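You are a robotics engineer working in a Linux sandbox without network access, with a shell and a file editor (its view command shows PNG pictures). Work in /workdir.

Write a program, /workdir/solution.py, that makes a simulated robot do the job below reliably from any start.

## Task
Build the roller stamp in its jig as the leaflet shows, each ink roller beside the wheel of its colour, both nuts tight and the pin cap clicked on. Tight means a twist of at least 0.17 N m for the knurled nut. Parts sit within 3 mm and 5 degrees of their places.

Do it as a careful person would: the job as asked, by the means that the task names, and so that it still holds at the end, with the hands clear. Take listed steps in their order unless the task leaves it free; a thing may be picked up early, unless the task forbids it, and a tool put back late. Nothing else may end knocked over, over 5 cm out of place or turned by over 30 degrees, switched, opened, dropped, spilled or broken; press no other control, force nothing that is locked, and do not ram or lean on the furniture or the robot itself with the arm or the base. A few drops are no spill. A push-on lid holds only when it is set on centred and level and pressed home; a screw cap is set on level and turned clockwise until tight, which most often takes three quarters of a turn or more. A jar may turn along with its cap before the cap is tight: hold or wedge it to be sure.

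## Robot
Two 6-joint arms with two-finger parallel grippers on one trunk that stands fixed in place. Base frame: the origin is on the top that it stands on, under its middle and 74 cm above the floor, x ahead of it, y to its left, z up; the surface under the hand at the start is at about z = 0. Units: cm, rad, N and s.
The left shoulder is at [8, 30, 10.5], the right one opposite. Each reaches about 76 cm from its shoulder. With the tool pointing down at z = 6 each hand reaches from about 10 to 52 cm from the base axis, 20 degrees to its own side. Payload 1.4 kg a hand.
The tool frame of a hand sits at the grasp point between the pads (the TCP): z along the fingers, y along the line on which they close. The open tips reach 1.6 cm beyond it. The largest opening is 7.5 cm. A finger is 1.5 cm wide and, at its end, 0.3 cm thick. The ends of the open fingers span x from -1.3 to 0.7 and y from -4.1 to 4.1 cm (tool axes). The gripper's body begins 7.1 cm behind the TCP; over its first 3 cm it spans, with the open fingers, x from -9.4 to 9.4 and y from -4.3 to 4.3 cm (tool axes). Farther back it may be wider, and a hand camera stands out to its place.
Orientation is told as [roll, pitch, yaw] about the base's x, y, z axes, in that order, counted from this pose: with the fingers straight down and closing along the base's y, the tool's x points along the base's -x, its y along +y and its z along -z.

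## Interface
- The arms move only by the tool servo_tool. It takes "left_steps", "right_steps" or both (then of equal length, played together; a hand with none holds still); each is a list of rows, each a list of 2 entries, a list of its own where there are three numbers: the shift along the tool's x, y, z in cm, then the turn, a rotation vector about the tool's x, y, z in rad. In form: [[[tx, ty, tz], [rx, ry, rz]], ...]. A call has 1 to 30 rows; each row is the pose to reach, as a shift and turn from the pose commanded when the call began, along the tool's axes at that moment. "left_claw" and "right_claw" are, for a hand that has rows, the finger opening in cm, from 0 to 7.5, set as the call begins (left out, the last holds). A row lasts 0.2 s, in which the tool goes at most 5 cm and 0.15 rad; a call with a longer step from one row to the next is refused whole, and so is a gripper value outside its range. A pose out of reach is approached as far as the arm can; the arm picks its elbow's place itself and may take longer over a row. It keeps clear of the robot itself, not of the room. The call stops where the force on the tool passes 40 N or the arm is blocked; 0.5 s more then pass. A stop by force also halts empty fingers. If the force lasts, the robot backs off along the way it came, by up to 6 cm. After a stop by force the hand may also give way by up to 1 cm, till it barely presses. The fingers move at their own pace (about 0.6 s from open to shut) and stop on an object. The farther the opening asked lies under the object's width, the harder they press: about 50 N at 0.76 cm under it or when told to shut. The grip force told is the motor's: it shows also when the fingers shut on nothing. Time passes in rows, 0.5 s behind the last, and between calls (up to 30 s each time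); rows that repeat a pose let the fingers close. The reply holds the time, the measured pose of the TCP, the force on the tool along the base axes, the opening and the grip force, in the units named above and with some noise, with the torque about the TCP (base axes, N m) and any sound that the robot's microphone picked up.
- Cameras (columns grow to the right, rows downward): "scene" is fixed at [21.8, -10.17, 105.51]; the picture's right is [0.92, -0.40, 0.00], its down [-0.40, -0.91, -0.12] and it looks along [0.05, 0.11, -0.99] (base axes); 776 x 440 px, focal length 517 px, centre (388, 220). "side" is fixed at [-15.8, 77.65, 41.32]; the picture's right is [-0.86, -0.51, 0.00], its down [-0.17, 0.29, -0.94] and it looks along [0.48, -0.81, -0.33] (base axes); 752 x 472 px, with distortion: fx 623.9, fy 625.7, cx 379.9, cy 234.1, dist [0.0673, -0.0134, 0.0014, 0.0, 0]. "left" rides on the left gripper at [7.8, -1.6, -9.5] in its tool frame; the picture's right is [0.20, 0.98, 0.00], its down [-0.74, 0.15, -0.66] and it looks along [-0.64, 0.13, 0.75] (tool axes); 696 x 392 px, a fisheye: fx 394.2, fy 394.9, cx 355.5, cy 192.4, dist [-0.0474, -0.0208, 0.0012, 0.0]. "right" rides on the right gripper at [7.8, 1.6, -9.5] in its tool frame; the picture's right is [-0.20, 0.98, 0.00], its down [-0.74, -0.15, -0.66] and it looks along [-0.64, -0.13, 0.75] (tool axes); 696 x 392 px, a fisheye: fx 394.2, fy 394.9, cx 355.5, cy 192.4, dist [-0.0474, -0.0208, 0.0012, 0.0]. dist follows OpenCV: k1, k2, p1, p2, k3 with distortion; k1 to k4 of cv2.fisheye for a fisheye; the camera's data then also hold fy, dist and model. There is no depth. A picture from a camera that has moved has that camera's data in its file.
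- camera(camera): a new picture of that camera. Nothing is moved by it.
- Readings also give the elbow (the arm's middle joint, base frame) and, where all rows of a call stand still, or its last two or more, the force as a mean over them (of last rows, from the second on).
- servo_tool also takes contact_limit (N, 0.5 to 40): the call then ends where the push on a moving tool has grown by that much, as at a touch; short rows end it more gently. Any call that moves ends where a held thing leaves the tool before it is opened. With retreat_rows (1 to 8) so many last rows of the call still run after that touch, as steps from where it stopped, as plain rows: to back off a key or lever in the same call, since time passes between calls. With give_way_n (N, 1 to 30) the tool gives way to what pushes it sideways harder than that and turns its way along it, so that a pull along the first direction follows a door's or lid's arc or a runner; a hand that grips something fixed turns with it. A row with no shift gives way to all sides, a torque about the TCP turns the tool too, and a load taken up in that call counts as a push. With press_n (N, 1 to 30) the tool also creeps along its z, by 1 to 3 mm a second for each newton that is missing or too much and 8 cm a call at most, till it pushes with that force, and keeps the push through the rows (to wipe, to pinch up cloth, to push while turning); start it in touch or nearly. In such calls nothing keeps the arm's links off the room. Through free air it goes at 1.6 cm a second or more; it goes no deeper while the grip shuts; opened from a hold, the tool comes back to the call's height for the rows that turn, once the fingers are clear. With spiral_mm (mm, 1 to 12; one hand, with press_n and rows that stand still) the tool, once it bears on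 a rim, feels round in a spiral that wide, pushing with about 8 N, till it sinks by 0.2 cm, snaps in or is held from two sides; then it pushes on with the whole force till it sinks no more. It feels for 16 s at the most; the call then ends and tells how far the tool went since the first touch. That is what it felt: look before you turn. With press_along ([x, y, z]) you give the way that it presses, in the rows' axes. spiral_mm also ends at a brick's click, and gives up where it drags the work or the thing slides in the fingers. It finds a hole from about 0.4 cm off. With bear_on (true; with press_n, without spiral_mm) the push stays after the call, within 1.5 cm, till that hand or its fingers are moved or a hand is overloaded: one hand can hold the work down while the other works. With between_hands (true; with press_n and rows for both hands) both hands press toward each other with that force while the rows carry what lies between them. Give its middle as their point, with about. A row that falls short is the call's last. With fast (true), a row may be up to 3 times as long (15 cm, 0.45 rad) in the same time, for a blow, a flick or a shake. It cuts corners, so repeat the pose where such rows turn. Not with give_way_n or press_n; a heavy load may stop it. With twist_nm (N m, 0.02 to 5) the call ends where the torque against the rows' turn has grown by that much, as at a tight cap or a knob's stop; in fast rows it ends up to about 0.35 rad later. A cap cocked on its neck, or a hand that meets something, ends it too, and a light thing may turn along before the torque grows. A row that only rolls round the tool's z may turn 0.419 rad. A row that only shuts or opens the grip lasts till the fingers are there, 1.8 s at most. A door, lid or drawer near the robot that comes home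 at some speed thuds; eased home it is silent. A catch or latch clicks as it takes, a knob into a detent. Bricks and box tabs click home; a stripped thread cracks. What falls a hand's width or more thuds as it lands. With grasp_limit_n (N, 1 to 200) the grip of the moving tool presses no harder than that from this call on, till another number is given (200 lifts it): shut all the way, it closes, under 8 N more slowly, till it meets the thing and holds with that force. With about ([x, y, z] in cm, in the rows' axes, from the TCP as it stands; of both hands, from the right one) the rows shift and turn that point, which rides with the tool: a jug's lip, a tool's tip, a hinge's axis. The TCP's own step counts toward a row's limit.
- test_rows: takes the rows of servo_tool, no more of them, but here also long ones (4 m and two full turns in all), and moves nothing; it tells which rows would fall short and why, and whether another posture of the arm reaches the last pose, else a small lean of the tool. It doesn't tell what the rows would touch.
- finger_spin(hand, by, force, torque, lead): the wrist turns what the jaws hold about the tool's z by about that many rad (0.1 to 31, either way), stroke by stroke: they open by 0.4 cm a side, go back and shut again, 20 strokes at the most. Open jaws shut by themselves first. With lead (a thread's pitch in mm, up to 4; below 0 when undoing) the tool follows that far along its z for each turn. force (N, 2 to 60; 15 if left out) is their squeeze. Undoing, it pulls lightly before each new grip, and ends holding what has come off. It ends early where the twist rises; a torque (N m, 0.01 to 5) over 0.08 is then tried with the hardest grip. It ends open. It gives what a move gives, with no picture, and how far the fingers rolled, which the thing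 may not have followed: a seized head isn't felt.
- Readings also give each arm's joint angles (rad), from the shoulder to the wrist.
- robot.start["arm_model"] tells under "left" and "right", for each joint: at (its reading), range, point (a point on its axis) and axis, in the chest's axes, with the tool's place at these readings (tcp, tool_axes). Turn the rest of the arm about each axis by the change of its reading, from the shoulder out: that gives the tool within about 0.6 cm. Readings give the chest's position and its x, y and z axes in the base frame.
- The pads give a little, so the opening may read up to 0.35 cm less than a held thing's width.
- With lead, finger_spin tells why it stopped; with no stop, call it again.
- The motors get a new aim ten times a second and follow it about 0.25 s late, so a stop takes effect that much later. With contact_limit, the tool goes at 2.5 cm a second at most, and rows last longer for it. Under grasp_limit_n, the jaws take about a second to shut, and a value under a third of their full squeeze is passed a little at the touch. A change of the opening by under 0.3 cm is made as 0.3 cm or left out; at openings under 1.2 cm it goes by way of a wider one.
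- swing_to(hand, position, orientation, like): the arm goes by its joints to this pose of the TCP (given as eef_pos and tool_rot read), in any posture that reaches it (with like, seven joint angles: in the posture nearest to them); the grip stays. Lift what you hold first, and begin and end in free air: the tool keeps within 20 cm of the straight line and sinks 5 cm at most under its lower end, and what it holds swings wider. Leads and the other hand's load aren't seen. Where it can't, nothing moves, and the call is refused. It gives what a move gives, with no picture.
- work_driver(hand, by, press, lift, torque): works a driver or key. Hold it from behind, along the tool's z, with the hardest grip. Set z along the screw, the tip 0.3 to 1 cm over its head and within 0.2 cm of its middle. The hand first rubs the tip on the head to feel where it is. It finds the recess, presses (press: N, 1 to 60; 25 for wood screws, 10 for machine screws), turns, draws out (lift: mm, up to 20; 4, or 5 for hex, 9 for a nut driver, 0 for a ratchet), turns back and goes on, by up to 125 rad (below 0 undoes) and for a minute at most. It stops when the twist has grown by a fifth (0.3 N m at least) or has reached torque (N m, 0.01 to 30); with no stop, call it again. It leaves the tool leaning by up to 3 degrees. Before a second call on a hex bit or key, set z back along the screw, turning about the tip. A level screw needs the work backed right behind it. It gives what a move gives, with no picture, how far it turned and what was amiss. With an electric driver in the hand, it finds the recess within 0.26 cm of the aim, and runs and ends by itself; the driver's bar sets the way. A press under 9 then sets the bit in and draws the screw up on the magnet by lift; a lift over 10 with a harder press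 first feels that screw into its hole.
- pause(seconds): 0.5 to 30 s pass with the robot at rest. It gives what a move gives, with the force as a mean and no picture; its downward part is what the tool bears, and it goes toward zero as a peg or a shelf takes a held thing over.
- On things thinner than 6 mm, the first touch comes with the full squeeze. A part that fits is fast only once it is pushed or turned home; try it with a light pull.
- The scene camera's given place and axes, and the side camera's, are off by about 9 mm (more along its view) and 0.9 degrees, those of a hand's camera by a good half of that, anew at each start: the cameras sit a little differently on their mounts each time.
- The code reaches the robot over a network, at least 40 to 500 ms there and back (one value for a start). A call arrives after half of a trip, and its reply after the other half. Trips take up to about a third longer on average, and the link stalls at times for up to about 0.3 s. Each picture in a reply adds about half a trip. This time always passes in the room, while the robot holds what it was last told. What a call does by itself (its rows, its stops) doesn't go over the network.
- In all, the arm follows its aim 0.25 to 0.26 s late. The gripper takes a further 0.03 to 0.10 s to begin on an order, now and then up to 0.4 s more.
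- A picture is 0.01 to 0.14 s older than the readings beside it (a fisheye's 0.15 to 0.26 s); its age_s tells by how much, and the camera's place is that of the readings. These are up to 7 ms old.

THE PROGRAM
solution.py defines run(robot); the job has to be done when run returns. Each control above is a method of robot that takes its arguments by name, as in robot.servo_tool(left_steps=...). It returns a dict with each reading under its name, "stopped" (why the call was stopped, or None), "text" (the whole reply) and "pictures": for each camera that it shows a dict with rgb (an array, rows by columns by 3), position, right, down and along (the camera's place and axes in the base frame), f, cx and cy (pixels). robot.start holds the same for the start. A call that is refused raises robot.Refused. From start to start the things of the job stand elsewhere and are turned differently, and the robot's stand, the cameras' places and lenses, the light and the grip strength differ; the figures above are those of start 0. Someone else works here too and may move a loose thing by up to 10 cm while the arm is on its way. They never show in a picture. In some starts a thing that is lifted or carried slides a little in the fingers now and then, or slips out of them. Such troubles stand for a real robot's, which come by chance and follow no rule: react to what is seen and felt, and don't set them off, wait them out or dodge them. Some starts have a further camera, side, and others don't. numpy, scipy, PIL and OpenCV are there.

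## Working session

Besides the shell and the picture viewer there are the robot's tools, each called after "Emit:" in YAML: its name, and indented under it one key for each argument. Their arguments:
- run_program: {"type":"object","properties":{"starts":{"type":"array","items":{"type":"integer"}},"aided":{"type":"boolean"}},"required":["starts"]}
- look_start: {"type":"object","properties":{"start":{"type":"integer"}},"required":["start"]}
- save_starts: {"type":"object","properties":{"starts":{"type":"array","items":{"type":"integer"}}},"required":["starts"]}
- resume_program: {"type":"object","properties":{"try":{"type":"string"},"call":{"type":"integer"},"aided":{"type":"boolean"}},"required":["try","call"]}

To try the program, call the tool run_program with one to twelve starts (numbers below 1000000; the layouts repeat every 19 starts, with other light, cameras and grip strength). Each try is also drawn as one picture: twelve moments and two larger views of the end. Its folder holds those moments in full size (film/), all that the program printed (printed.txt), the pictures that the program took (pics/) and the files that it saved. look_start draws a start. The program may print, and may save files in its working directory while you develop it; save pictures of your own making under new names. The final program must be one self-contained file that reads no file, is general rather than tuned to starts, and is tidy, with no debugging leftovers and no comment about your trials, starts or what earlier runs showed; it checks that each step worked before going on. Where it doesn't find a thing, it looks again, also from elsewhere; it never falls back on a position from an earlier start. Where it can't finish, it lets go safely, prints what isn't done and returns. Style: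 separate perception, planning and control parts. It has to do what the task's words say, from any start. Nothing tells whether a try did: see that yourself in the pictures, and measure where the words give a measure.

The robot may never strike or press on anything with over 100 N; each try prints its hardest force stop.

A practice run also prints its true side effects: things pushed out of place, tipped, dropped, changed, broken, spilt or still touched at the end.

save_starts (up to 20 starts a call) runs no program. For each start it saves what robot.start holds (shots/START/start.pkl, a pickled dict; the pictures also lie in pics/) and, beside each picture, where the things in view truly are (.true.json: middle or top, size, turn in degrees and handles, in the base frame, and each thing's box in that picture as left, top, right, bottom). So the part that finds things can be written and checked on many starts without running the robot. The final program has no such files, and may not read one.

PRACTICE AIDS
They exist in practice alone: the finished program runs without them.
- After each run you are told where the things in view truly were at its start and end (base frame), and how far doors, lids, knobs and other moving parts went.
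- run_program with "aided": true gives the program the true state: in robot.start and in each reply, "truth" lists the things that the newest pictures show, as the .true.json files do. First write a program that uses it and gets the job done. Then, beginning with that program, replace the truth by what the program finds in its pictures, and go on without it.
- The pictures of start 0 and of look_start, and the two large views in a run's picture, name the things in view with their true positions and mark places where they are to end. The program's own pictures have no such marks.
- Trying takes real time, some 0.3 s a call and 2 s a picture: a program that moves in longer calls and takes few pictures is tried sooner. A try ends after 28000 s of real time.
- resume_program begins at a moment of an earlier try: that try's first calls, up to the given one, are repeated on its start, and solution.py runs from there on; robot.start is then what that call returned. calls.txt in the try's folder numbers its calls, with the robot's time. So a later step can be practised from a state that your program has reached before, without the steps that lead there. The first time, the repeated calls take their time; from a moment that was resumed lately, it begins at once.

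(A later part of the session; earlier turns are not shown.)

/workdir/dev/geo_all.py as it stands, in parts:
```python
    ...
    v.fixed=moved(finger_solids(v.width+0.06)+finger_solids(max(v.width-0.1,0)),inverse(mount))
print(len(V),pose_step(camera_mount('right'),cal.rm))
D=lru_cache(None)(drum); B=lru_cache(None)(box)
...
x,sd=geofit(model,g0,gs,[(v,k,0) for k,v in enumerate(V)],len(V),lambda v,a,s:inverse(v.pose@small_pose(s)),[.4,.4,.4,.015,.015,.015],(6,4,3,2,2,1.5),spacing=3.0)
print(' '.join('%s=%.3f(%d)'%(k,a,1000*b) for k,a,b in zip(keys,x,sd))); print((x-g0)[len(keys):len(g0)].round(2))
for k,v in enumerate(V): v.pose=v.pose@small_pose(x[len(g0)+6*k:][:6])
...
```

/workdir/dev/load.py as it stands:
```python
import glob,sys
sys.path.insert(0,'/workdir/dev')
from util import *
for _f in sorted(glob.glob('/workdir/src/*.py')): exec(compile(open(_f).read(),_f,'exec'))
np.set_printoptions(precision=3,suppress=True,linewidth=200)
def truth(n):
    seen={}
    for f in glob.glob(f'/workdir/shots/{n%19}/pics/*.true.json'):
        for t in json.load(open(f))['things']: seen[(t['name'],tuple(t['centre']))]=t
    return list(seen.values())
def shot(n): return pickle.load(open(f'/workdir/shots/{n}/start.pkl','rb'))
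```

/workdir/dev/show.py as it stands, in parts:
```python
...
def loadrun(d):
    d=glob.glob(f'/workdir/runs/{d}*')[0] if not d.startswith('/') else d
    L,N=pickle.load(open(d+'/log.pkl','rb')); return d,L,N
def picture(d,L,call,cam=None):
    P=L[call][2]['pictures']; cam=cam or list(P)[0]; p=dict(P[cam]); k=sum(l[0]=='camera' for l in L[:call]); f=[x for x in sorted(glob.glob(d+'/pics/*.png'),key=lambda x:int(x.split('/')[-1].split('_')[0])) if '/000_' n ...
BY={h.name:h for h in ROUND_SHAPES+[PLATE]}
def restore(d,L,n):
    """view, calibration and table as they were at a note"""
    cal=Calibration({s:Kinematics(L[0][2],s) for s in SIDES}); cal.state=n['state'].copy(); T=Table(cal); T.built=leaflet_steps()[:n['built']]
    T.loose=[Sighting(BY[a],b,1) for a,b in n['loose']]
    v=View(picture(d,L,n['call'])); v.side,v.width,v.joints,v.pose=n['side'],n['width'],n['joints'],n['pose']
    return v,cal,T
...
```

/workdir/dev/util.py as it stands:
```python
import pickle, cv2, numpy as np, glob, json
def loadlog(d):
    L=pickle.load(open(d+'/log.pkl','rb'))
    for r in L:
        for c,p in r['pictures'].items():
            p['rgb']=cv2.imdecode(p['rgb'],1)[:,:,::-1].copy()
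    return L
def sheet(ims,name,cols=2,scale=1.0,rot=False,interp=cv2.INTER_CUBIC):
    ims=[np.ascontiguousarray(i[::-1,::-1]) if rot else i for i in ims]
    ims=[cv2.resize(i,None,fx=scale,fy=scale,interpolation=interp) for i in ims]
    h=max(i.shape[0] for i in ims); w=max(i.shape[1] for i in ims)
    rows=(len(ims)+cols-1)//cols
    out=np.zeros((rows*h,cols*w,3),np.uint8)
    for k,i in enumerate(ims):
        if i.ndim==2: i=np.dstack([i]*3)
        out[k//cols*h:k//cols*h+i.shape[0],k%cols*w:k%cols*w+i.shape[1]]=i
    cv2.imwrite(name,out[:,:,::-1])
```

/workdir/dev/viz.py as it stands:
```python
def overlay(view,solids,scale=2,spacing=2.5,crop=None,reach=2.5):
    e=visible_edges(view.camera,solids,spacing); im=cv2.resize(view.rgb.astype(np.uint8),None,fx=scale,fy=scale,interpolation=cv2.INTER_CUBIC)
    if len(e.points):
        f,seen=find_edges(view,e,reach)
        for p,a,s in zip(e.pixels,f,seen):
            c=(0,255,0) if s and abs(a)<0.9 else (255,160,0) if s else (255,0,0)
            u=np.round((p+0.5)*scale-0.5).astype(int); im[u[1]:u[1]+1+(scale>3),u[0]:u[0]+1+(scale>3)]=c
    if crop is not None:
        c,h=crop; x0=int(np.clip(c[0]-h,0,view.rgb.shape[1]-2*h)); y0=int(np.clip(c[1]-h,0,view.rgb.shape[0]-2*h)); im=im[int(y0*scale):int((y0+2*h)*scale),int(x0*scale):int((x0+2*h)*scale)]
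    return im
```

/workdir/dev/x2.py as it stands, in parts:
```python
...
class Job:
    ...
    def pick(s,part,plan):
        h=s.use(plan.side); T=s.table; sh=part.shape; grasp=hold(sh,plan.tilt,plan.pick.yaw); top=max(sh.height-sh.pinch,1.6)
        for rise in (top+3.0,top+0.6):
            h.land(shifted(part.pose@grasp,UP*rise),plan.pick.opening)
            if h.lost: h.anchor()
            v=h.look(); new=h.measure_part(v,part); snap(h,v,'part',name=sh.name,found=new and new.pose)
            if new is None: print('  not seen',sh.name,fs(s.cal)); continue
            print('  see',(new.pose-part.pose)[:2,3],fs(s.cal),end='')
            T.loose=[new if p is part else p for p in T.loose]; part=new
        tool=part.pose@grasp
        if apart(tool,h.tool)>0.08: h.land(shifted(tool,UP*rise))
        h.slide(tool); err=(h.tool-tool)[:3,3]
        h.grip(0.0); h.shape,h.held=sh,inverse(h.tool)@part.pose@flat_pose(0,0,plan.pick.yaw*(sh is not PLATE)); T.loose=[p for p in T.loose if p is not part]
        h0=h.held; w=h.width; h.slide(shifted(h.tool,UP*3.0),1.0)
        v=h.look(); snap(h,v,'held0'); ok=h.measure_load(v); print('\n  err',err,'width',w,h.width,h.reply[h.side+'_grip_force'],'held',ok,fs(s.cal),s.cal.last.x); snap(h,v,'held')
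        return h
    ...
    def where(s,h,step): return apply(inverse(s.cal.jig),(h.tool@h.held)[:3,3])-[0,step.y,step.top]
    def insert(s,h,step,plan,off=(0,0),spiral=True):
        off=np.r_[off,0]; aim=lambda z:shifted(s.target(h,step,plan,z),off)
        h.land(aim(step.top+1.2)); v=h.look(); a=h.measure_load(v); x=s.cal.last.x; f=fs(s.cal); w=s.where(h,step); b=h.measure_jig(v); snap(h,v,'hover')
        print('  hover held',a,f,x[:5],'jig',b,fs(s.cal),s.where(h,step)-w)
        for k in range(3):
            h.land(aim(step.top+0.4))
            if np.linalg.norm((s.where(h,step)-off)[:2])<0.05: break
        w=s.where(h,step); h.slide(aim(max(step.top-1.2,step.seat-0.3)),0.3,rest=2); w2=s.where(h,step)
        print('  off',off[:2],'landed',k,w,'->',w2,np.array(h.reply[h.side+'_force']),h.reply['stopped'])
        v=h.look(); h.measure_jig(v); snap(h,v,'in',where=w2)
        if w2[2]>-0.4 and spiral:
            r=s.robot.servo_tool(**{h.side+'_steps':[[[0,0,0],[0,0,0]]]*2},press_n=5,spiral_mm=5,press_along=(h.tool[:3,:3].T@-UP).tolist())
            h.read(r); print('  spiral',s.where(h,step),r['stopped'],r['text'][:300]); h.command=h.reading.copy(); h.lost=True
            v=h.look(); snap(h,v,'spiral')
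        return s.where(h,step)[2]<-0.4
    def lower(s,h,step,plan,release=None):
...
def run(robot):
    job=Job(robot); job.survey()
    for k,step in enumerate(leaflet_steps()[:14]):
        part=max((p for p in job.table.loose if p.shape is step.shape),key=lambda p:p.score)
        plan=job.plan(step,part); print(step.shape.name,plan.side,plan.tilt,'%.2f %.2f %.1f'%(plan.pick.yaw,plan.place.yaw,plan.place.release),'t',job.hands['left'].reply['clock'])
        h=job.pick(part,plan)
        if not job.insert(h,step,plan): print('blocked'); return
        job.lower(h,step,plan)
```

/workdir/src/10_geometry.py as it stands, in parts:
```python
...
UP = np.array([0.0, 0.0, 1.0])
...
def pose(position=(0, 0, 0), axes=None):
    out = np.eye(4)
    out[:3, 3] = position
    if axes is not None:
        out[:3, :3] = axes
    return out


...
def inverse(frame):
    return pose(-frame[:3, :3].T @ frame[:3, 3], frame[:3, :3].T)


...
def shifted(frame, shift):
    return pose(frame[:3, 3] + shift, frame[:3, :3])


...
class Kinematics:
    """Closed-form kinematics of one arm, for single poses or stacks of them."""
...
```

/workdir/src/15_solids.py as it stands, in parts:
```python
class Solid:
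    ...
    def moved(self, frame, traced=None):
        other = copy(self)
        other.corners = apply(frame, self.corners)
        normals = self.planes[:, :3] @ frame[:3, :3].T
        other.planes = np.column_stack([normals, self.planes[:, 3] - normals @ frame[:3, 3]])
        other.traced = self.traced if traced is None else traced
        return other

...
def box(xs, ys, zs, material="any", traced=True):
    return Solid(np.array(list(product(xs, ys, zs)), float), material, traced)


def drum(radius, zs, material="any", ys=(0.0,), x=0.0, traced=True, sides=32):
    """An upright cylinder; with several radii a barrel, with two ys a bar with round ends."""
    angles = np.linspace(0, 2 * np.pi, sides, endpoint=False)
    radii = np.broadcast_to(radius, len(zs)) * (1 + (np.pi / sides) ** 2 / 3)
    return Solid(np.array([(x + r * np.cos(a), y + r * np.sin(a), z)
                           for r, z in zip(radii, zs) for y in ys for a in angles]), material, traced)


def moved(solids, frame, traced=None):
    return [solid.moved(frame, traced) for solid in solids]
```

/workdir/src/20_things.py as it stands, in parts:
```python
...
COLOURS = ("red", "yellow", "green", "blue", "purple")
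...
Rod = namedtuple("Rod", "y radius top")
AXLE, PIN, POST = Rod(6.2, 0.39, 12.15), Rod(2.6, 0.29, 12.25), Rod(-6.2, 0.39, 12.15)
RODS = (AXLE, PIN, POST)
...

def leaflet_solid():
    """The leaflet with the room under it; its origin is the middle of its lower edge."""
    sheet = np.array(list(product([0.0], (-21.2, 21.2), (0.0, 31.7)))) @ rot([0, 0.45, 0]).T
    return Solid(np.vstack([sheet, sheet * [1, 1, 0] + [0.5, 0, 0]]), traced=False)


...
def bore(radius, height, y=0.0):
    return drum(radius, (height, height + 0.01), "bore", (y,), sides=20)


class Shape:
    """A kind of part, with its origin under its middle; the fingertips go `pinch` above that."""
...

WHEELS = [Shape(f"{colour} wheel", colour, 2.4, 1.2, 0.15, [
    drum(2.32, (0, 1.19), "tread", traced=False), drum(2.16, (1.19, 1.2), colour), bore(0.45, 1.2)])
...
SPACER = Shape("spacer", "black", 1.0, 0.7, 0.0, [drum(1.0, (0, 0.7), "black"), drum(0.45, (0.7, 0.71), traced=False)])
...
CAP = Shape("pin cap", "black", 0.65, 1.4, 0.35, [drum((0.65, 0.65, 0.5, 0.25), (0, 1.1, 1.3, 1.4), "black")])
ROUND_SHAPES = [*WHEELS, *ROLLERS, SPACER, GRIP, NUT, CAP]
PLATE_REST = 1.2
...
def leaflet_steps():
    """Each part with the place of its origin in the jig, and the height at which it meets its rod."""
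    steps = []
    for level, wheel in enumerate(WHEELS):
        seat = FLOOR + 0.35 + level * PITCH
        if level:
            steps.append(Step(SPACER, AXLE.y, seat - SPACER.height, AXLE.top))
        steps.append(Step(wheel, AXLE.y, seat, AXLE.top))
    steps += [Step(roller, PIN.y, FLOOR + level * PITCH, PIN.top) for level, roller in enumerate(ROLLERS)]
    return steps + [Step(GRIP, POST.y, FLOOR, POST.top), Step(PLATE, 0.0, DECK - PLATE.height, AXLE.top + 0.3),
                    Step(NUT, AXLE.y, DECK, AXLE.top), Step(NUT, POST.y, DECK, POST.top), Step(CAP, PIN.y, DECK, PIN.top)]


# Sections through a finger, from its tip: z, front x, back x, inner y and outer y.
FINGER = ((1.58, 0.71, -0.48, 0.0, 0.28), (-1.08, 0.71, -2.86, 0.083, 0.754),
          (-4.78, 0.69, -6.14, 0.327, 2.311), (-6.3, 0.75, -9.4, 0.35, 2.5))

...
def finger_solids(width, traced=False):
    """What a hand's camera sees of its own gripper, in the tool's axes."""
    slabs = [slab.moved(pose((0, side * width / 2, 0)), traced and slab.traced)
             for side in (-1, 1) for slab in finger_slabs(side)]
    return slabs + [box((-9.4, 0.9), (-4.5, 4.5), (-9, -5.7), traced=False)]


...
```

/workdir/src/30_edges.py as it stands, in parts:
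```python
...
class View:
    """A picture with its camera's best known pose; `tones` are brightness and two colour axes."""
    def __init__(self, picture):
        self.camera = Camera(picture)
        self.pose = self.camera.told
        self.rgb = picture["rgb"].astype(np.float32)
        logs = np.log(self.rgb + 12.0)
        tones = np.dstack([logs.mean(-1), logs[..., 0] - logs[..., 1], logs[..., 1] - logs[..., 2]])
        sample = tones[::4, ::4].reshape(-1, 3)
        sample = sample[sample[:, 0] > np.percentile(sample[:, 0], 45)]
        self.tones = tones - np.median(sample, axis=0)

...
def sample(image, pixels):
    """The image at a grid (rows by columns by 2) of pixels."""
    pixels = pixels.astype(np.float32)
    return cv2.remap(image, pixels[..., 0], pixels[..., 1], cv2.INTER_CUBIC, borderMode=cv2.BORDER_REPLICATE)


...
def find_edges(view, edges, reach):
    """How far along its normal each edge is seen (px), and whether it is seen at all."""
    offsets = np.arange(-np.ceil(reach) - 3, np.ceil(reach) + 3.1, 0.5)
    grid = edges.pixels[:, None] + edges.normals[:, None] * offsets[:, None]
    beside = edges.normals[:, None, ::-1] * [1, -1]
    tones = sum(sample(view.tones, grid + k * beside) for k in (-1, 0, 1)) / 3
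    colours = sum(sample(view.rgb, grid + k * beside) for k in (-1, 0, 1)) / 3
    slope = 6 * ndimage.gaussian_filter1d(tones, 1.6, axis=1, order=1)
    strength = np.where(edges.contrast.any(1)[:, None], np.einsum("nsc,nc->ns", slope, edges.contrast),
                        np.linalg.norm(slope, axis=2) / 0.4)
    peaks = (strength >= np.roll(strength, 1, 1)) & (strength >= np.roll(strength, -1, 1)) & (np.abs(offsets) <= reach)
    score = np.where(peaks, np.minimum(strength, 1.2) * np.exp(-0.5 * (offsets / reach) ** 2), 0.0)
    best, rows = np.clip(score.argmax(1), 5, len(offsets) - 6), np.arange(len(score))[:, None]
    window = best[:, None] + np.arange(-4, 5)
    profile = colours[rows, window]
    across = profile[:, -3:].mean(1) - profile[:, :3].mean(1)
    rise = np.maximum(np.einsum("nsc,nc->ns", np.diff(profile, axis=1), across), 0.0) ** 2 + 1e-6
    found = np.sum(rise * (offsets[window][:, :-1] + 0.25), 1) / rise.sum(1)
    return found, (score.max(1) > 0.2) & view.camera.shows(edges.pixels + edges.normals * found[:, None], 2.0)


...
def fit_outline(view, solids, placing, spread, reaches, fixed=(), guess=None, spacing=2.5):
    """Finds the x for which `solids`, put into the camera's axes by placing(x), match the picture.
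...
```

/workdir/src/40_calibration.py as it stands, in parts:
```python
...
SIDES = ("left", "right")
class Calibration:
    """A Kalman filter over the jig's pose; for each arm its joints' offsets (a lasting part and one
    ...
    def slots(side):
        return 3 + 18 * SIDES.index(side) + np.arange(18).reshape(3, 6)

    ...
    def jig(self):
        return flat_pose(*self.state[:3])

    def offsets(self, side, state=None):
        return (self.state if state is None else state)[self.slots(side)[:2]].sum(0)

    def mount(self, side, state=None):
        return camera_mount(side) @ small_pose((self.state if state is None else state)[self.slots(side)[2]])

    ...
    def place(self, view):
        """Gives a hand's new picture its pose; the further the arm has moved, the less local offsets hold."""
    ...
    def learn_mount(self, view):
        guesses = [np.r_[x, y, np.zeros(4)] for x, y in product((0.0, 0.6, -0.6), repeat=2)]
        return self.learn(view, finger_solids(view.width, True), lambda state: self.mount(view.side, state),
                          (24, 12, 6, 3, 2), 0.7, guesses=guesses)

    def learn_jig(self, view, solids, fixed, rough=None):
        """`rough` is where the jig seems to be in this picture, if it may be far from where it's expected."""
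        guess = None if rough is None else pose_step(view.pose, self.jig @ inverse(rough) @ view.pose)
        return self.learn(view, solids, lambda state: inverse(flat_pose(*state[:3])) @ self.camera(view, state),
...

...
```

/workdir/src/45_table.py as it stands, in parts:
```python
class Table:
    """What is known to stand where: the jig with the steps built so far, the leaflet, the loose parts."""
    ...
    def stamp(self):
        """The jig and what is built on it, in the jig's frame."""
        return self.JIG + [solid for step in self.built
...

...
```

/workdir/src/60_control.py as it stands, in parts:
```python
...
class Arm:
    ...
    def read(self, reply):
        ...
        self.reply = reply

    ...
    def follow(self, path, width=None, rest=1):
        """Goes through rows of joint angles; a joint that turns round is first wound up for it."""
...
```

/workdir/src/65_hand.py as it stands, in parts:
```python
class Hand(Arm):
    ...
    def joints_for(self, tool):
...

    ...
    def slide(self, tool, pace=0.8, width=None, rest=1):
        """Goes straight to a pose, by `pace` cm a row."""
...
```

View /tmp/a.png

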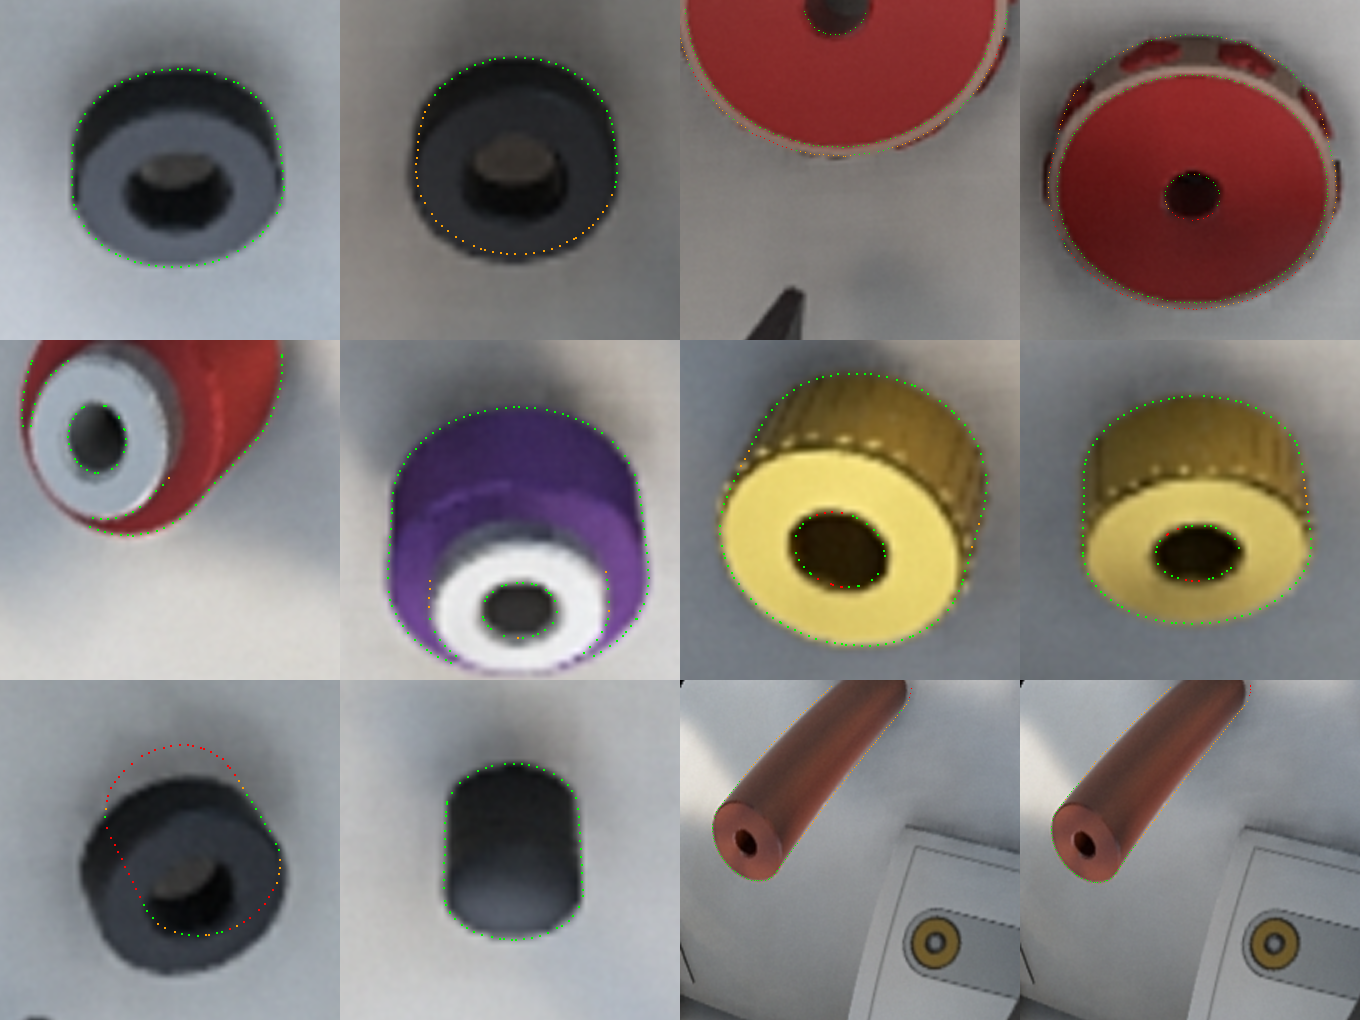

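```bash
cd /workdir && sed -i 's/print((x-g0)\[len(keys):len(g0)\].round(2))/print((x[:len(g0)]-g0)[len(keys):].round(2))/' dev/geo_all.py && cp dev/geo_all.py /tmp/geo_lin.py && sed -i 's/^print(len(V),pose_step/for v in V: v.rgb=(255*(v.rgb\/255)**2.2).astype(np.float32)\nprint(len(V),pose_step/' /tmp/geo_lin.py && (python3 /tmp/geo_lin.py > /tmp/lin.txt 2>&1 &) ; cat > /tmp/b.py <<'E'
__name__='x'; exec(open('/workdir/dev/show.py').read())
d,L,N=loadrun('008')
for i in list(range(36,43))+list(range(62,73)):
    n,a,r=L[i]
    if n=='servo_tool': print(i,len(a['left_steps']),np.array(a['left_steps'][-1]).ravel(),a.get('left_claw'),'->',r['left_eef_pos'],r['left_force'],r['left_width'])
print(L[71][2]['text'])
for n in N:
    if n['call'] in (43,73) and n['tag']=='held':
        v,cal,T=restore(d,L,n); sh=BY[n['shape']]; M=inverse(cal.mount('left')); S=[drum(0.98,(0.05,0.65),'black')] if sh is SPACER else sh.solids
        f=fit_outline(v,S,lambda x:M@shifted(n['held'],x),np.eye(3),(10,5,2.5,2),moved(finger_solids(v.width),M)); print(n['held'][:3,3],n['held'][:3,3]+f.x,f.support,f.count,np.sqrt(np.diag(np.linalg.inv(f.information))),cal.state[cal.slots('left')[2]])
E
python3 /tmp/b.py; sleep 100; tail -12 /tmp/lin.txt
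```

```text
37 2 [ 0.192  0.382  1.903  0.05  -0.013  0.018] 6.4 -> [22.78, 14.28, 4.8] [-0.9, -0.3, 2.1] 6.4
38 4 [ 0.006 -0.172  0.762 -0.044  0.022 -0.021] None -> [22.86, 13.82, 4.0] [0.9, 1.0, 3.1] 6.4
40 5 [0.109 0.179 2.273 0.    0.005 0.043] None -> [22.89, 13.92, 1.7] [0.5, 0.4, 2.3] 6.4
41 1 [0. 0. 0. 0. 0. 0.] 0.0 -> [22.94, 13.91, 1.67] [0.2, -0.3, 5.6] 4.64
42 6 [-0.475  0.279 -4.874 -0.019 -0.035  0.009] None -> [22.97, 13.92, 4.77] [0.4, 0.1, -3.6] 4.64
62 13 [24.21   9.197  8.858 -0.008 -0.008  0.881] 3.6 -> [19.56, -12.61, 7.52] [-2.9, 7.2, -3.7] 3.63
63 4 [ 0.301 -0.153  2.352 -0.008 -0.013 -0.043] None -> [19.64, -12.67, 6.39] [0.6, 0.7, 2.9] 3.63
65 2 [-0.75  -0.227  1.068  0.004  0.05   0.019] 3.6 -> [20.29, -12.5, 5.13] [0.2, 0.7, 2.5] 3.63
66 4 [ 0.62   0.054  1.42  -0.005 -0.05  -0.021] None -> [19.78, -12.78, 3.9] [0.3, 1.4, 1.9] 3.63
68 2 [-0.692 -0.404 -5.394  0.073  0.054  0.022] None -> [20.43, -12.93, 5.54] [0.7, -0.7, -3.3] 3.63
69 4 [ 0.404  0.719  5.368 -0.072 -0.054 -0.022] None -> [19.92, -12.97, 3.99] [1.4, -0.7, 2.6] 3.63
70 4 [ 0.009  0.141  2.225 -0.001 -0.002  0.001] None -> [19.79, -12.76, 2.16] [1.5, -1.1, 8.9] 3.61
71 1 [0. 0. 0. 0. 0. 0.] 0.0 -> [19.95, -13.1, 2.15] [2.6, 0.0, 6.5] 1.76
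72 7 [ 0.033 -0.628 -7.432  0.08   0.006 -0.004] None -> [19.97, -13.07, 5.46] [0.3, 0.8, -3.3] 1.74
clock: 150.5
left_eef_pos: [19.95, -13.1, 2.15]
left_tool_rot: [-0.025, 0.014, 0.508]
left_force: [2.6, 0.0, 6.5]
left_mean force: [1.45, 0.7, 6.36]
left_torque: [0.15, 0.09, -0.01]
left_width: 1.76
left_grip_force: 58.3
left_joint angles: [1.157, 0.71, 0.0, 1.276, 1.129, 1.559, 1.665]
left_elbow: [13.71, 12.41, 30.5]
right_eef_pos: [14.5, -44.48, 19.2]
right_tool_rot: [-0.021, -0.464, -1.044]
right_force: [1.1, -1.1, 1.1]
right_mean force: [0.77, -0.17, 1.03]
right_torque: [0.05, 0.09, 0.03]
right_width: 7.5
right_grip_force: 0.2
right_joint angles: [-1.011, -0.604, 0.0, 1.988, 1.293, 1.607, 0.03]
right_elbow: [-0.92, -18.99, 32.19]
left joints allow a turn about the tool's z of: [3.84, -0.349]
chest position: [-0.0, -0.01, 10.51]
chest axes: [[1.0, 0.0, 0.0], [0.0, 1.0, 0.0], [0.0, 0.0, 1.0]]
[ 0.035 -0.007  1.727] [ 0.024 -0.001  1.748] 0.7861271676300579 173 [0.025 0.01  0.037] [-0.038  0.012 -0.659 -0.014  0.    -0.002]
[0.103 0.275 1.978] [ 0.395 -0.006  1.668] 0.9807692307692307 52 [0.071 0.024 0.107] [-0.077  0.002 -0.648 -0.015  0.002 -0.003]
80 [ 0.28  -0.618 -0.199 -0.004 -0.     0.001]
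[('nut', array([ 43.553, -14.452,   0.   ])), ('nut', array([44.92 , -7.741,  0.   ])), ('pin cap', array([ 22.99 , -17.426,   0.   ]))]
6 60989 0.226 0.864
4 60706 0.195 0.907
3 60686 0.185 0.919
2 59183 0.176 0.943
2 59095 0.175 0.945
1.5 57780 0.17 0.959
per solid [(0, -0.01, 0.15), (1, -0.08, 0.24), (3, 0.03, 0.23), (4, -0.02, 0.22), (5, -0.06, 0.23), (6, -0.03, 0.2), (7, -0.06, 0.2), (8, -0.05, 0.26), (9, -0.04, 0.17), (10, -0.07, 0.29), (11, 0.03, 0.2), (12, 0.01, 0.18), (13, 0.05, 0.38), (14, 0.06, 0.17), (15, -0.05, 0.36)]
jx=33.991(7) jy=2.996(7) bx=3.960(2) by=10.472(4) bz=1.151(5) sx=2.998(5) sy=9.593(6) sr=0.308(5) sz=1.316(10) k0=1.594(4) k1=2.781(3) ky0=3.810(5) ky1=6.189(5) e0=7.824(9) e1=9.092(5) ex=1.181(4) kz=1.572(5) pz=1.599(6) pw=1.594(3) ar=0.395(1) at=12.311(15) pr=0.297(1) pt=12.406(20) ch=0.110(14) cz=0.266(30) py=2.569(3) ay=6.247(3) wr=2.300(249) wd=2.153(2) wb=0.444(5) wh=1.170(7) spr=0.997(2) sph=0.621(6) rr=1.197(2) rz=0.361(5) rh=0.777(4) rb=0.360(4) rt=1.829(6) nr=1.196(5) nh=1.122(10) nb=-0.396(13) cr=0.699(3) chh=1.175(13) g0=1.418(2) g1=1.460(250) g2=1.500(250) gh=9.556(14) lw=1.621(5) lz=1.586(7) lt=0.005(10) lb=0.438(6) lb2=0.350(8)
[-0.04 -0.03  0.03  0.05 -0.1  -0.03 -0.04  0.01  0.05 -0.03 -0.02  0.01  0.04 -0.    0.04 -0.03 -0.   -0.02 -0.    0.04  0.04 -0.04  0.02 -0.03 -0.    0.01  0.04  0.04 -0.04  0.02 -0.01  0.    0.4
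  0.17  0.5   0.28  0.12  0.16]
```

View /tmp/a.png

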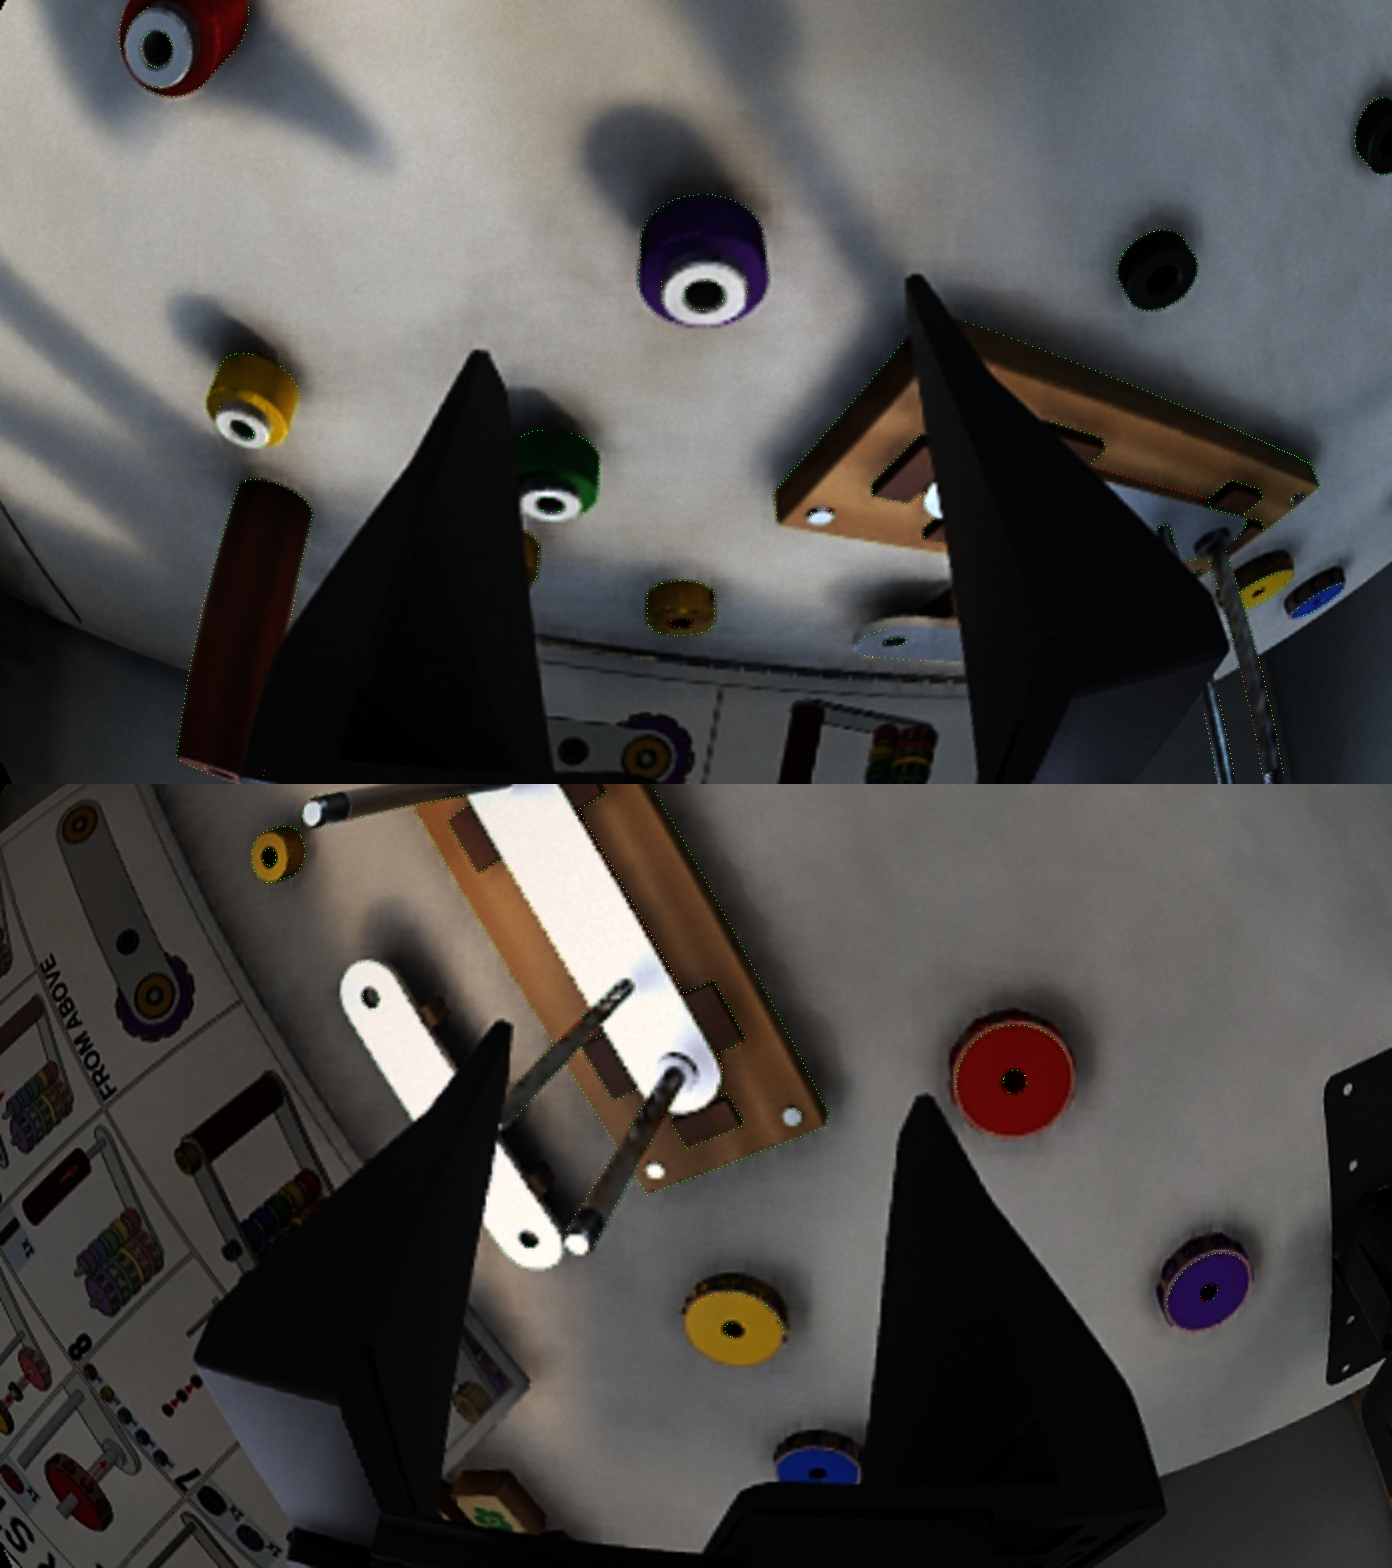

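```bash
cd /workdir && python3 - <<'E'
s=open('src/30_edges.py').read()
s=s.replace('''        self.rgb = picture["rgb"].astype(np.float32)
        logs = np.log(self.rgb + 12.0)
''','''        self.rgb = picture["rgb"].astype(np.float32)
        self.linear = 255 * (self.rgb / 255) ** 2.2
        logs = np.log(self.rgb + 12.0)
''').replace("sample(view.rgb, grid + k * beside)","sample(view.linear, grid + k * beside)")
open('src/30_edges.py','w').write(s)
E
cat dev/geo_finger.py; python3 -c "
exec(open('/workdir/dev/load.py').read()); print([t for t in truth(15) if 'plate' in t['name'] or 'grip' in t['name']])"; time python3 dev/geo_finger.py
```

```text
exec(open('/workdir/dev/load.py').read()); exec(open('/workdir/dev/viz.py').read()); exec(open('/workdir/dev/geofit.py').read())
g0=np.array([[1.6,0.55,-0.55,0,0.22],[-0.7,0.55,-2.8,0.05,0.77],[-4.5,0.5,-6.7,0.35,2.6],[-5.8,0.5,-9.0,0.45,2.6]])
def fingers(g,w):
    g=g.reshape(-1,5); S=[]
    for s in (-1,1):
        for a,b in zip(g,g[1:]):
            S.append(Solid(np.array([(x,s*(w/2+y),z) for z,f,k,i,o in (a,b) for x,y in ((f,i),(f,o),(k,i),(k,o-0.1))]),'finger'))
    return S+[box((-9.4,0.9),(-7,7),(-9,-5.6),traced=False)]
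def nominal(st,side):
    T=pose(st[side+'_eef_pos'],Rotation.from_euler('xyz',st[side+'_tool_rot']).as_matrix()@TOOL_DOWN); return inverse(T)@Camera(st['pictures'][side]).told
Ms={s:np.mean([np.r_[(m:=nominal(shot(n),s))[:3,3],rot_log(m[:3,:3])] for n in range(19)],0) for s in ('left','right')}; print(Ms)
items=[]
L=loadlog('runs/006_start15'); P=[(r,c,p) for r in L[1:] for c,p in r['pictures'].items()]
for k,w in enumerate([7.5,6.01,4.49,3,1.49]):
    for j,s in enumerate(('left','right')):
        v=View(P[k+6*j][2]); v.M=small_pose(Ms[s]); items.append((v,30+j,w))
for n in range(19):
    for j,s in enumerate(('left','right')):
        v=View(shot(n)['pictures'][s]); v.M=small_pose(Ms[s]); items.append((v,2*n+j,7.5))
place=lambda v,w,s:inverse(small_pose(s)@v.M)
# coarse start: shift that best matches the dark mask
x=np.r_[g0.ravel(),np.zeros(38*6)]
S=fingers(g0.ravel(),7.5)
for v,r,w in items[10:]:
    f=fit_outline(v,S,lambda s:place(v,w,s),np.diag([.4,.4,.4,.012,.012,.012])**2,(25,12,6,3)); x[20+6*r:26+6*r]=f.x; print(r,f.x,round(f.support,2),f.count)
gs=np.full((4,5),0.5); gs[0,3]=0.02
x,sd=geofit(fingers,g0.ravel(),gs.ravel(),items,38,place,[.3,.3,.3,.01,.01,.01],(8,5,3,2,2),x=x)
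print(x[:20].reshape(4,5),sd[:20].reshape(4,5)); m=x[20:].reshape(-1,6); print(m.mean(0),m.std(0))
pickle.dump(x,open('/tmp/finger.pkl','wb'))
sheet([overlay(v,moved(fingers(x[:20],w),place(v,w,m[r])),2)[200:,150:1250] for v,r,w in [items[k] for k in (0,7,12,21)]],'/tmp/a.png',2,0.75)
[{'name': 'wooden grip', 'centre': [45.1, -22.3, 4.8], 'size': [3.0, 3.0, 9.6], 'yaw': 8.0, 'tilt': 0, 'foot_top_z': [0.0, 9.6]}, {'name': 'side plate', 'centre': [44.0, 7.0, 1.3], 'size': [15.6, 3.2, 0.7], 'yaw': -90.0, 'tilt': 0, 'foot_top_z': [0.9, 1.6], 'box': [-13, 10, 143, 132]}]
{'left': array([ 7.775, -1.608, -9.486, -0.599, -0.488,  1.304]), 'right': array([ 7.777,  1.62 , -9.518, -0.515, -0.632,  1.69 ])}
0 [-0.197 -0.324  0.575 -0.015 -0.042 -0.006] 0.51 353
1 [-0.672 -0.234  0.909  0.009 -0.038  0.009] 0.52 374
2 [-0.101  0.177  0.352 -0.006 -0.047  0.008] 0.54 349
3 [-0.77  -0.318  0.207  0.01  -0.041  0.01 ] 0.57 348
4 [-1.28  -0.067  1.152 -0.007 -0.032 -0.   ] 0.5 390
5 [-0.149  0.207  0.635  0.014 -0.043  0.026] 0.56 356
6 [ 0.025  0.206 -0.818 -0.003 -0.005  0.007] 0.3 308
7 [-0.75   0.176  0.832  0.023 -0.034  0.015] 0.58 368
8 [-0.669 -0.509  0.622 -0.011 -0.042 -0.002] 0.5 361
9 [-0.435 -0.732  1.228  0.01  -0.037  0.03 ] 0.59 381
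10 [ 0.386  0.329 -0.093 -0.003 -0.037  0.015] 0.55 325
11 [ 0.221  0.32  -0.784  0.014 -0.041 -0.005] 0.58 300
12 [ 0.498  0.794 -0.569  0.025 -0.018 -0.013] 0.32 296
13 [ 0.118 -0.349  0.049  0.013 -0.038 -0.   ] 0.51 333
14 [-0.959 -0.035  0.352 -0.005 -0.036  0.004] 0.55 350
15 [-0.777  0.389  0.937  0.012 -0.04   0.006] 0.56 370
16 [ 0.584 -0.096 -0.16  -0.011 -0.038 -0.008] 0.6 321
17 [-0.191 -0.312  0.265  0.007 -0.038  0.015] 0.59 339
18 [-0.496  0.107  0.409 -0.015 -0.046 -0.01 ] 0.52 358
19 [-0.089 -0.319  0.042  0.01  -0.043  0.016] 0.57 336
20 [ 0.084 -0.162  0.257 -0.016 -0.044 -0.011] 0.5 342
21 [ 0.357 -0.14   0.128  0.014 -0.043  0.002] 0.51 334
22 [ 0.228  0.101 -0.256 -0.022 -0.038 -0.002] 0.51 325
23 [-0.049  0.083 -0.081  0.023 -0.041  0.01 ] 0.51 330
24 [ 0.081  0.018  0.216 -0.017 -0.041 -0.014] 0.57 339
25 [-1.223 -0.16   0.627  0.01  -0.041 -0.004] 0.51 367
26 [ 0.936  0.085 -0.346 -0.023 -0.045 -0.02 ] 0.6 316
27 [-0.136  0.675 -0.004  0.023 -0.036  0.01 ] 0.59 330
28 [-0.061 -0.171 -0.776 -0.005 -0.048 -0.003] 0.52 307
29 [-0.331 -0.052 -0.233  0.011 -0.042  0.005] 0.55 325
30 [ 0.211 -0.139 -0.408 -0.011 -0.048 -0.008] 0.56 316
31 [ 0.401  0.361  0.224 -0.019 -0.021 -0.   ] 0.47 329
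32 [-0.396 -0.057  1.022 -0.025 -0.044 -0.026] 0.65 373
33 [ 0.61  -0.011 -0.095  0.009 -0.045  0.018] 0.53 323
34 [-0.374  0.202  0.871 -0.011 -0.036 -0.021] 0.5 368
35 [-0.212 -0.516  0.465  0.009 -0.04   0.016] 0.52 350
36 [ 0.287  0.106  0.7   -0.014 -0.042 -0.005] 0.49 353
37 [-0.     0.259  0.428  0.006 -0.042  0.01 ] 0.53 346
8 12684 0.212 0.919
5 12510 0.168 0.949
3 12181 0.148 0.965
2 12172 0.142 0.967
2 12243 0.142 0.967
per solid [(0, 0.01, 0.18), (1, -0.02, 0.12), (2, 0.01, 0.23), (3, 0.05, 0.19), (4, -0.0, 0.1), (5, 0.03, 0.41)]
[[ 1.514  0.731 -0.481 -0.013  0.289]
 [-1.164  0.727 -2.857  0.074  0.763]
 [-4.833  0.709 -6.131  0.318  2.306]
 [-5.133  0.252 -9.     0.307  2.829]] [[0.05  0.048 0.049 0.005 0.006]
 [0.049 0.048 0.05  0.003 0.005]
 [0.051 0.049 0.065 0.008 0.012]
 [0.051 0.055 0.5   0.014 0.023]]
[-0.008  0.     0.002 -0.001 -0.    -0.001] [0.475 0.338 0.524 0.005 0.005 0.005]
real	0m8.569s
user	0m9.197s
sys	0m0.832s
```

```bash
cd /workdir && python3 - <<'E'
s=open('src/20_things.py').read()
a=s.index('AXLE, PIN, POST = Rod('); b=s.index('def leaflet_solid')
s=s[:a]+'''AXLE, PIN, POST = Rod(6.25, 0.4, 12.3), Rod(2.57, 0.3, 12.4), Rod(-6.25, 0.4, 12.3)
RODS = (AXLE, PIN, POST)
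FLOOR, COLLAR, PITCH, DECK = 1.6, 0.4, 1.9, 11.6


def jig_solids():
    solids = [box((-3.97, 3.97), (-10.48, 10.48), (0, 1.16), "wood"),
              drum(1.6, (1.16, FLOOR), "steel", (AXLE.y, POST.y)),
              drum(0.8, (FLOOR, FLOOR + COLLAR), ys=(AXLE.y,), traced=False, sides=12)]
    for rod in RODS:
        solids.append(drum(rod.radius - np.array([0, 0, 0.11]), (FLOOR, rod.top - 0.25, rod.top), "rod", (rod.y,), sides=16))
    for end in (-1, 1):
        solids.append(box((-1.18, 1.18), (7.83 * end, 9.09 * end), (1.16, 1.57), "stop"))
        for side in (-1, 1):
            solids.append(box((1.6 * side, 2.78 * side), (3.81 * end, 6.19 * end), (1.16, 1.57), "stop"))
            solids.append(drum(0.31, (1.16, 1.31), "steel", (9.6 * end,), 3.0 * side, sides=12))
    return solids


'''+s[b:]
a=s.index('WHEELS = [Shape('); b=s.index('ROUND_SHAPES =')
s=s[:a]+'''WHEELS = [Shape(f"{colour} wheel", colour, 2.45, 1.2, 0.15, [
    drum(2.3, (0, 1.19), "tread", traced=False), drum(2.15, (1.19, 1.2), colour), bore(0.45, 1.2)])
    for colour in COLOURS]
ROLLERS = [Shape(f"{colour} roller", colour, 1.2, 1.9, 0.4, [
    drum((1.05, 1.2, 1.2, 1.05), (0.28, 0.4, 1.5, 1.62), colour), drum(0.78, (0.04, 1.86), "hub"), bore(0.36, 1.86)])
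    for colour in COLOURS]
SPACER = Shape("spacer", "black", 1.0, 0.7, 0.05, [drum(1.0, (0.04, 0.66), "black"), drum(0.45, (0.66, 0.67), traced=False)])
GRIP = Shape("grip", "brown", 1.5, 9.6, 7.0, [drum((1.41, 1.5, 1.41), (0.02, 4.8, 9.58), "brown"), bore(0.45, 9.58)])
PLATE = Shape("side plate", "steel", 1.6, 0.4, -0.4, [
    drum(1.6, (0.39, 0.4), "steel", (AXLE.y, POST.y)), drum(1.59, (0, 0.39), "stop", (AXLE.y, POST.y), traced=False),
    *(bore(rod.radius + 0.045, 0.4, rod.y) for rod in RODS)], ys=(AXLE.y, POST.y))
NUT = Shape("nut", "brass", 1.2, 1.2, 0.25, [drum(1.2, (0.03, 1.15), "brass"), bore(0.42, 1.15)])
CAP = Shape("pin cap", "black", 0.7, 1.4, 0.35, [drum((0.7, 0.7, 0.5, 0.2), (0.03, 1.2, 1.32, 1.4), "black")])
'''+s[b:]
s=s.replace("seat = FLOOR + 0.35 + level * PITCH","seat = FLOOR + COLLAR + level * PITCH")
s=s.replace('''FINGER = ((1.58, 0.71, -0.48, 0.0, 0.28), (-1.08, 0.71, -2.86, 0.083, 0.754),
          (-4.78, 0.69, -6.14, 0.327, 2.311), (-6.3, 0.75, -9.4, 0.35, 2.5))''','''FINGER = ((1.58, 0.72, -0.49, -0.013, 0.29), (-1.1, 0.72, -2.865, 0.074, 0.763),
          (-4.77, 0.7, -6.14, 0.318, 2.306), (-6.3, 0.75, -9.4, 0.35, 2.5))''')
open('src/20_things.py','w').write(s)
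s=open('dev/x2.py').read()
s=s.replace("""h.slide(tool); err=(h.tool-tool)[:3,3]
""","""h.slide(tool); err=(h.tool-tool)[:3,3]
        if err[2]>0.12: h.follow([h.joints_for(shifted(tool,UP*(err[2]+0.1)))])
""").replace("h0=h.held; w=h.width;","h.held[1,3]=0; w=h.width;")
s=s.replace("return s.where(h,step)[2]<-0.4","return s.where(h,step)[2]<-0.6").replace("if w2[2]>-0.4 and spiral","if w2[2]>-0.6 and spiral")
s=s.replace("""        if not job.insert(h,step,plan): print('blocked'); return""","""        off=[(0,0),(0,0),(0.1,0),(0,0.1),(0.15,0),(0,0.15),(0.2,0),(0,0.25),(0.35,0),(0,0),(0,0),(0.1,0),(0,0.2),(0,0)][k]
        if not job.insert(h,step,plan,off) and not job.insert(h,step,plan): print('blocked'); return""")
open('dev/x2.py','w').write(s)
E
cat > /tmp/b.py <<'E'
__name__='x'; exec(open('/workdir/dev/show.py').read())
d,L,N=loadrun('008')
cal=Calibration({s:Kinematics(L[0][2],s) for s in SIDES}); cal.state[:3]=N[0]['state'][:3]; T=Table(cal)
for side,call in (('left',3),('right',6)):
    v=View(picture(d,L,call)); v.side=side; v.width=7.5; v.joints=np.zeros(6); print(cal.learn_mount(v),cal.last.support,cal.state[cal.slots(side)[2]])
for n in N:
    if n['tag'] in('jig','hover','down','seat','in'):
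        v,c,t=restore(d,L,n); T.built=t.built; cal.place(v); own=moved(finger_solids(v.width)+(moved(BY[n['shape']].solids,n['held']) if n['shape'] else []),inverse(cal.mount(v.side)),False)
        ok=cal.learn_jig(v,T.stamp(),own,cal.jig@inverse(c.jig)@n['pose']@inverse(v.pose)@cal.jig if 0 else v.pose@inverse(n['pose'])@c.jig if n['tag']=='jig' else None)
        print(n['tag'],v.side,ok,'%.2f'%cal.last.support,cal.state[:3],100*cal.offsets(v.side),cal.state[cal.slots(v.side)[2]])
E
python3 /tmp/b.py
```

```text
True 0.9792387543252595 [-0.04   0.08  -0.669 -0.007  0.001 -0.001]
True 0.7258064516129032 [ 0.298 -0.608 -0.209 -0.003 -0.001  0.002]
jig left True 0.87 [33.509  3.073 -0.026] [-0.012 -1.757  2.335  0.129  1.356 -0.237] [-0.045  0.083 -0.67  -0.007  0.001 -0.001]
jig left True 0.86 [33.702  3.067 -0.018] [ 0.085 -1.062  2.087  0.386  1.7    0.487] [-0.039  0.062 -0.669 -0.009  0.001 -0.001]
jig left True 0.95 [33.56   3.273 -0.006] [ 0.02  -1.734  2.39   0.848  1.324  2.003] [-0.026  0.035 -0.667 -0.012 -0.    -0.001]
jig left True 0.86 [33.643  3.279 -0.001] [ 0.125 -1.38   2.313  0.799  1.55   2.437] [-0.029  0.03  -0.667 -0.012 -0.    -0.002]
jig right True 0.87 [33.487  3.04  -0.009] [ 0.631 -0.833  2.292  0.057 -1.133 -0.56 ] [ 0.298 -0.601 -0.211 -0.003 -0.001  0.002]
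jig right True 0.95 [33.44   2.987 -0.01 ] [ 0.474 -1.016  2.135  0.476 -1.378 -0.381] [ 0.298 -0.62  -0.209 -0.005 -0.001  0.002]
jig right True 0.84 [33.501  2.941 -0.005] [ 0.317 -0.121  1.792  1.089 -1.193 -1.439] [ 0.309 -0.645 -0.207 -0.007 -0.002  0.002]
jig right True 0.86 [33.514  2.948 -0.004] [ 0.117 -0.275  1.597  1.027 -1.382 -1.522] [ 0.306 -0.644 -0.207 -0.007 -0.002  0.002]
hover left True 0.89 [33.553  2.891 -0.005] [ 0.744 -0.73   1.117  1.156  1.782  2.884] [-0.045  0.022 -0.662 -0.013  0.001 -0.002]
in left True 0.87 [33.56   2.871 -0.004] [ 0.687 -0.684  0.875  1.237  1.689  2.855] [-0.057  0.021 -0.66  -0.013  0.001 -0.002]
down left True 0.79 [33.597  2.796 -0.004] [ 0.589 -0.26   0.434  1.263  1.774  2.737] [-0.068  0.02  -0.656 -0.013  0.002 -0.002]
seat left True 0.89 [33.598  2.787 -0.004] [ 0.668 -0.116  0.443  1.241  1.872  2.788] [-0.066  0.018 -0.657 -0.013  0.002 -0.002]
hover left True 0.89 [33.599  2.786 -0.004] [ 0.85  -0.082  0.537  1.279  1.697  2.837] [-0.067  0.018 -0.656 -0.013  0.002 -0.002]
in left True 0.92 [33.619  2.764 -0.004] [ 0.723 -0.1    0.327  1.352  1.839  2.769] [-0.064  0.017 -0.656 -0.014  0.001 -0.002]
```

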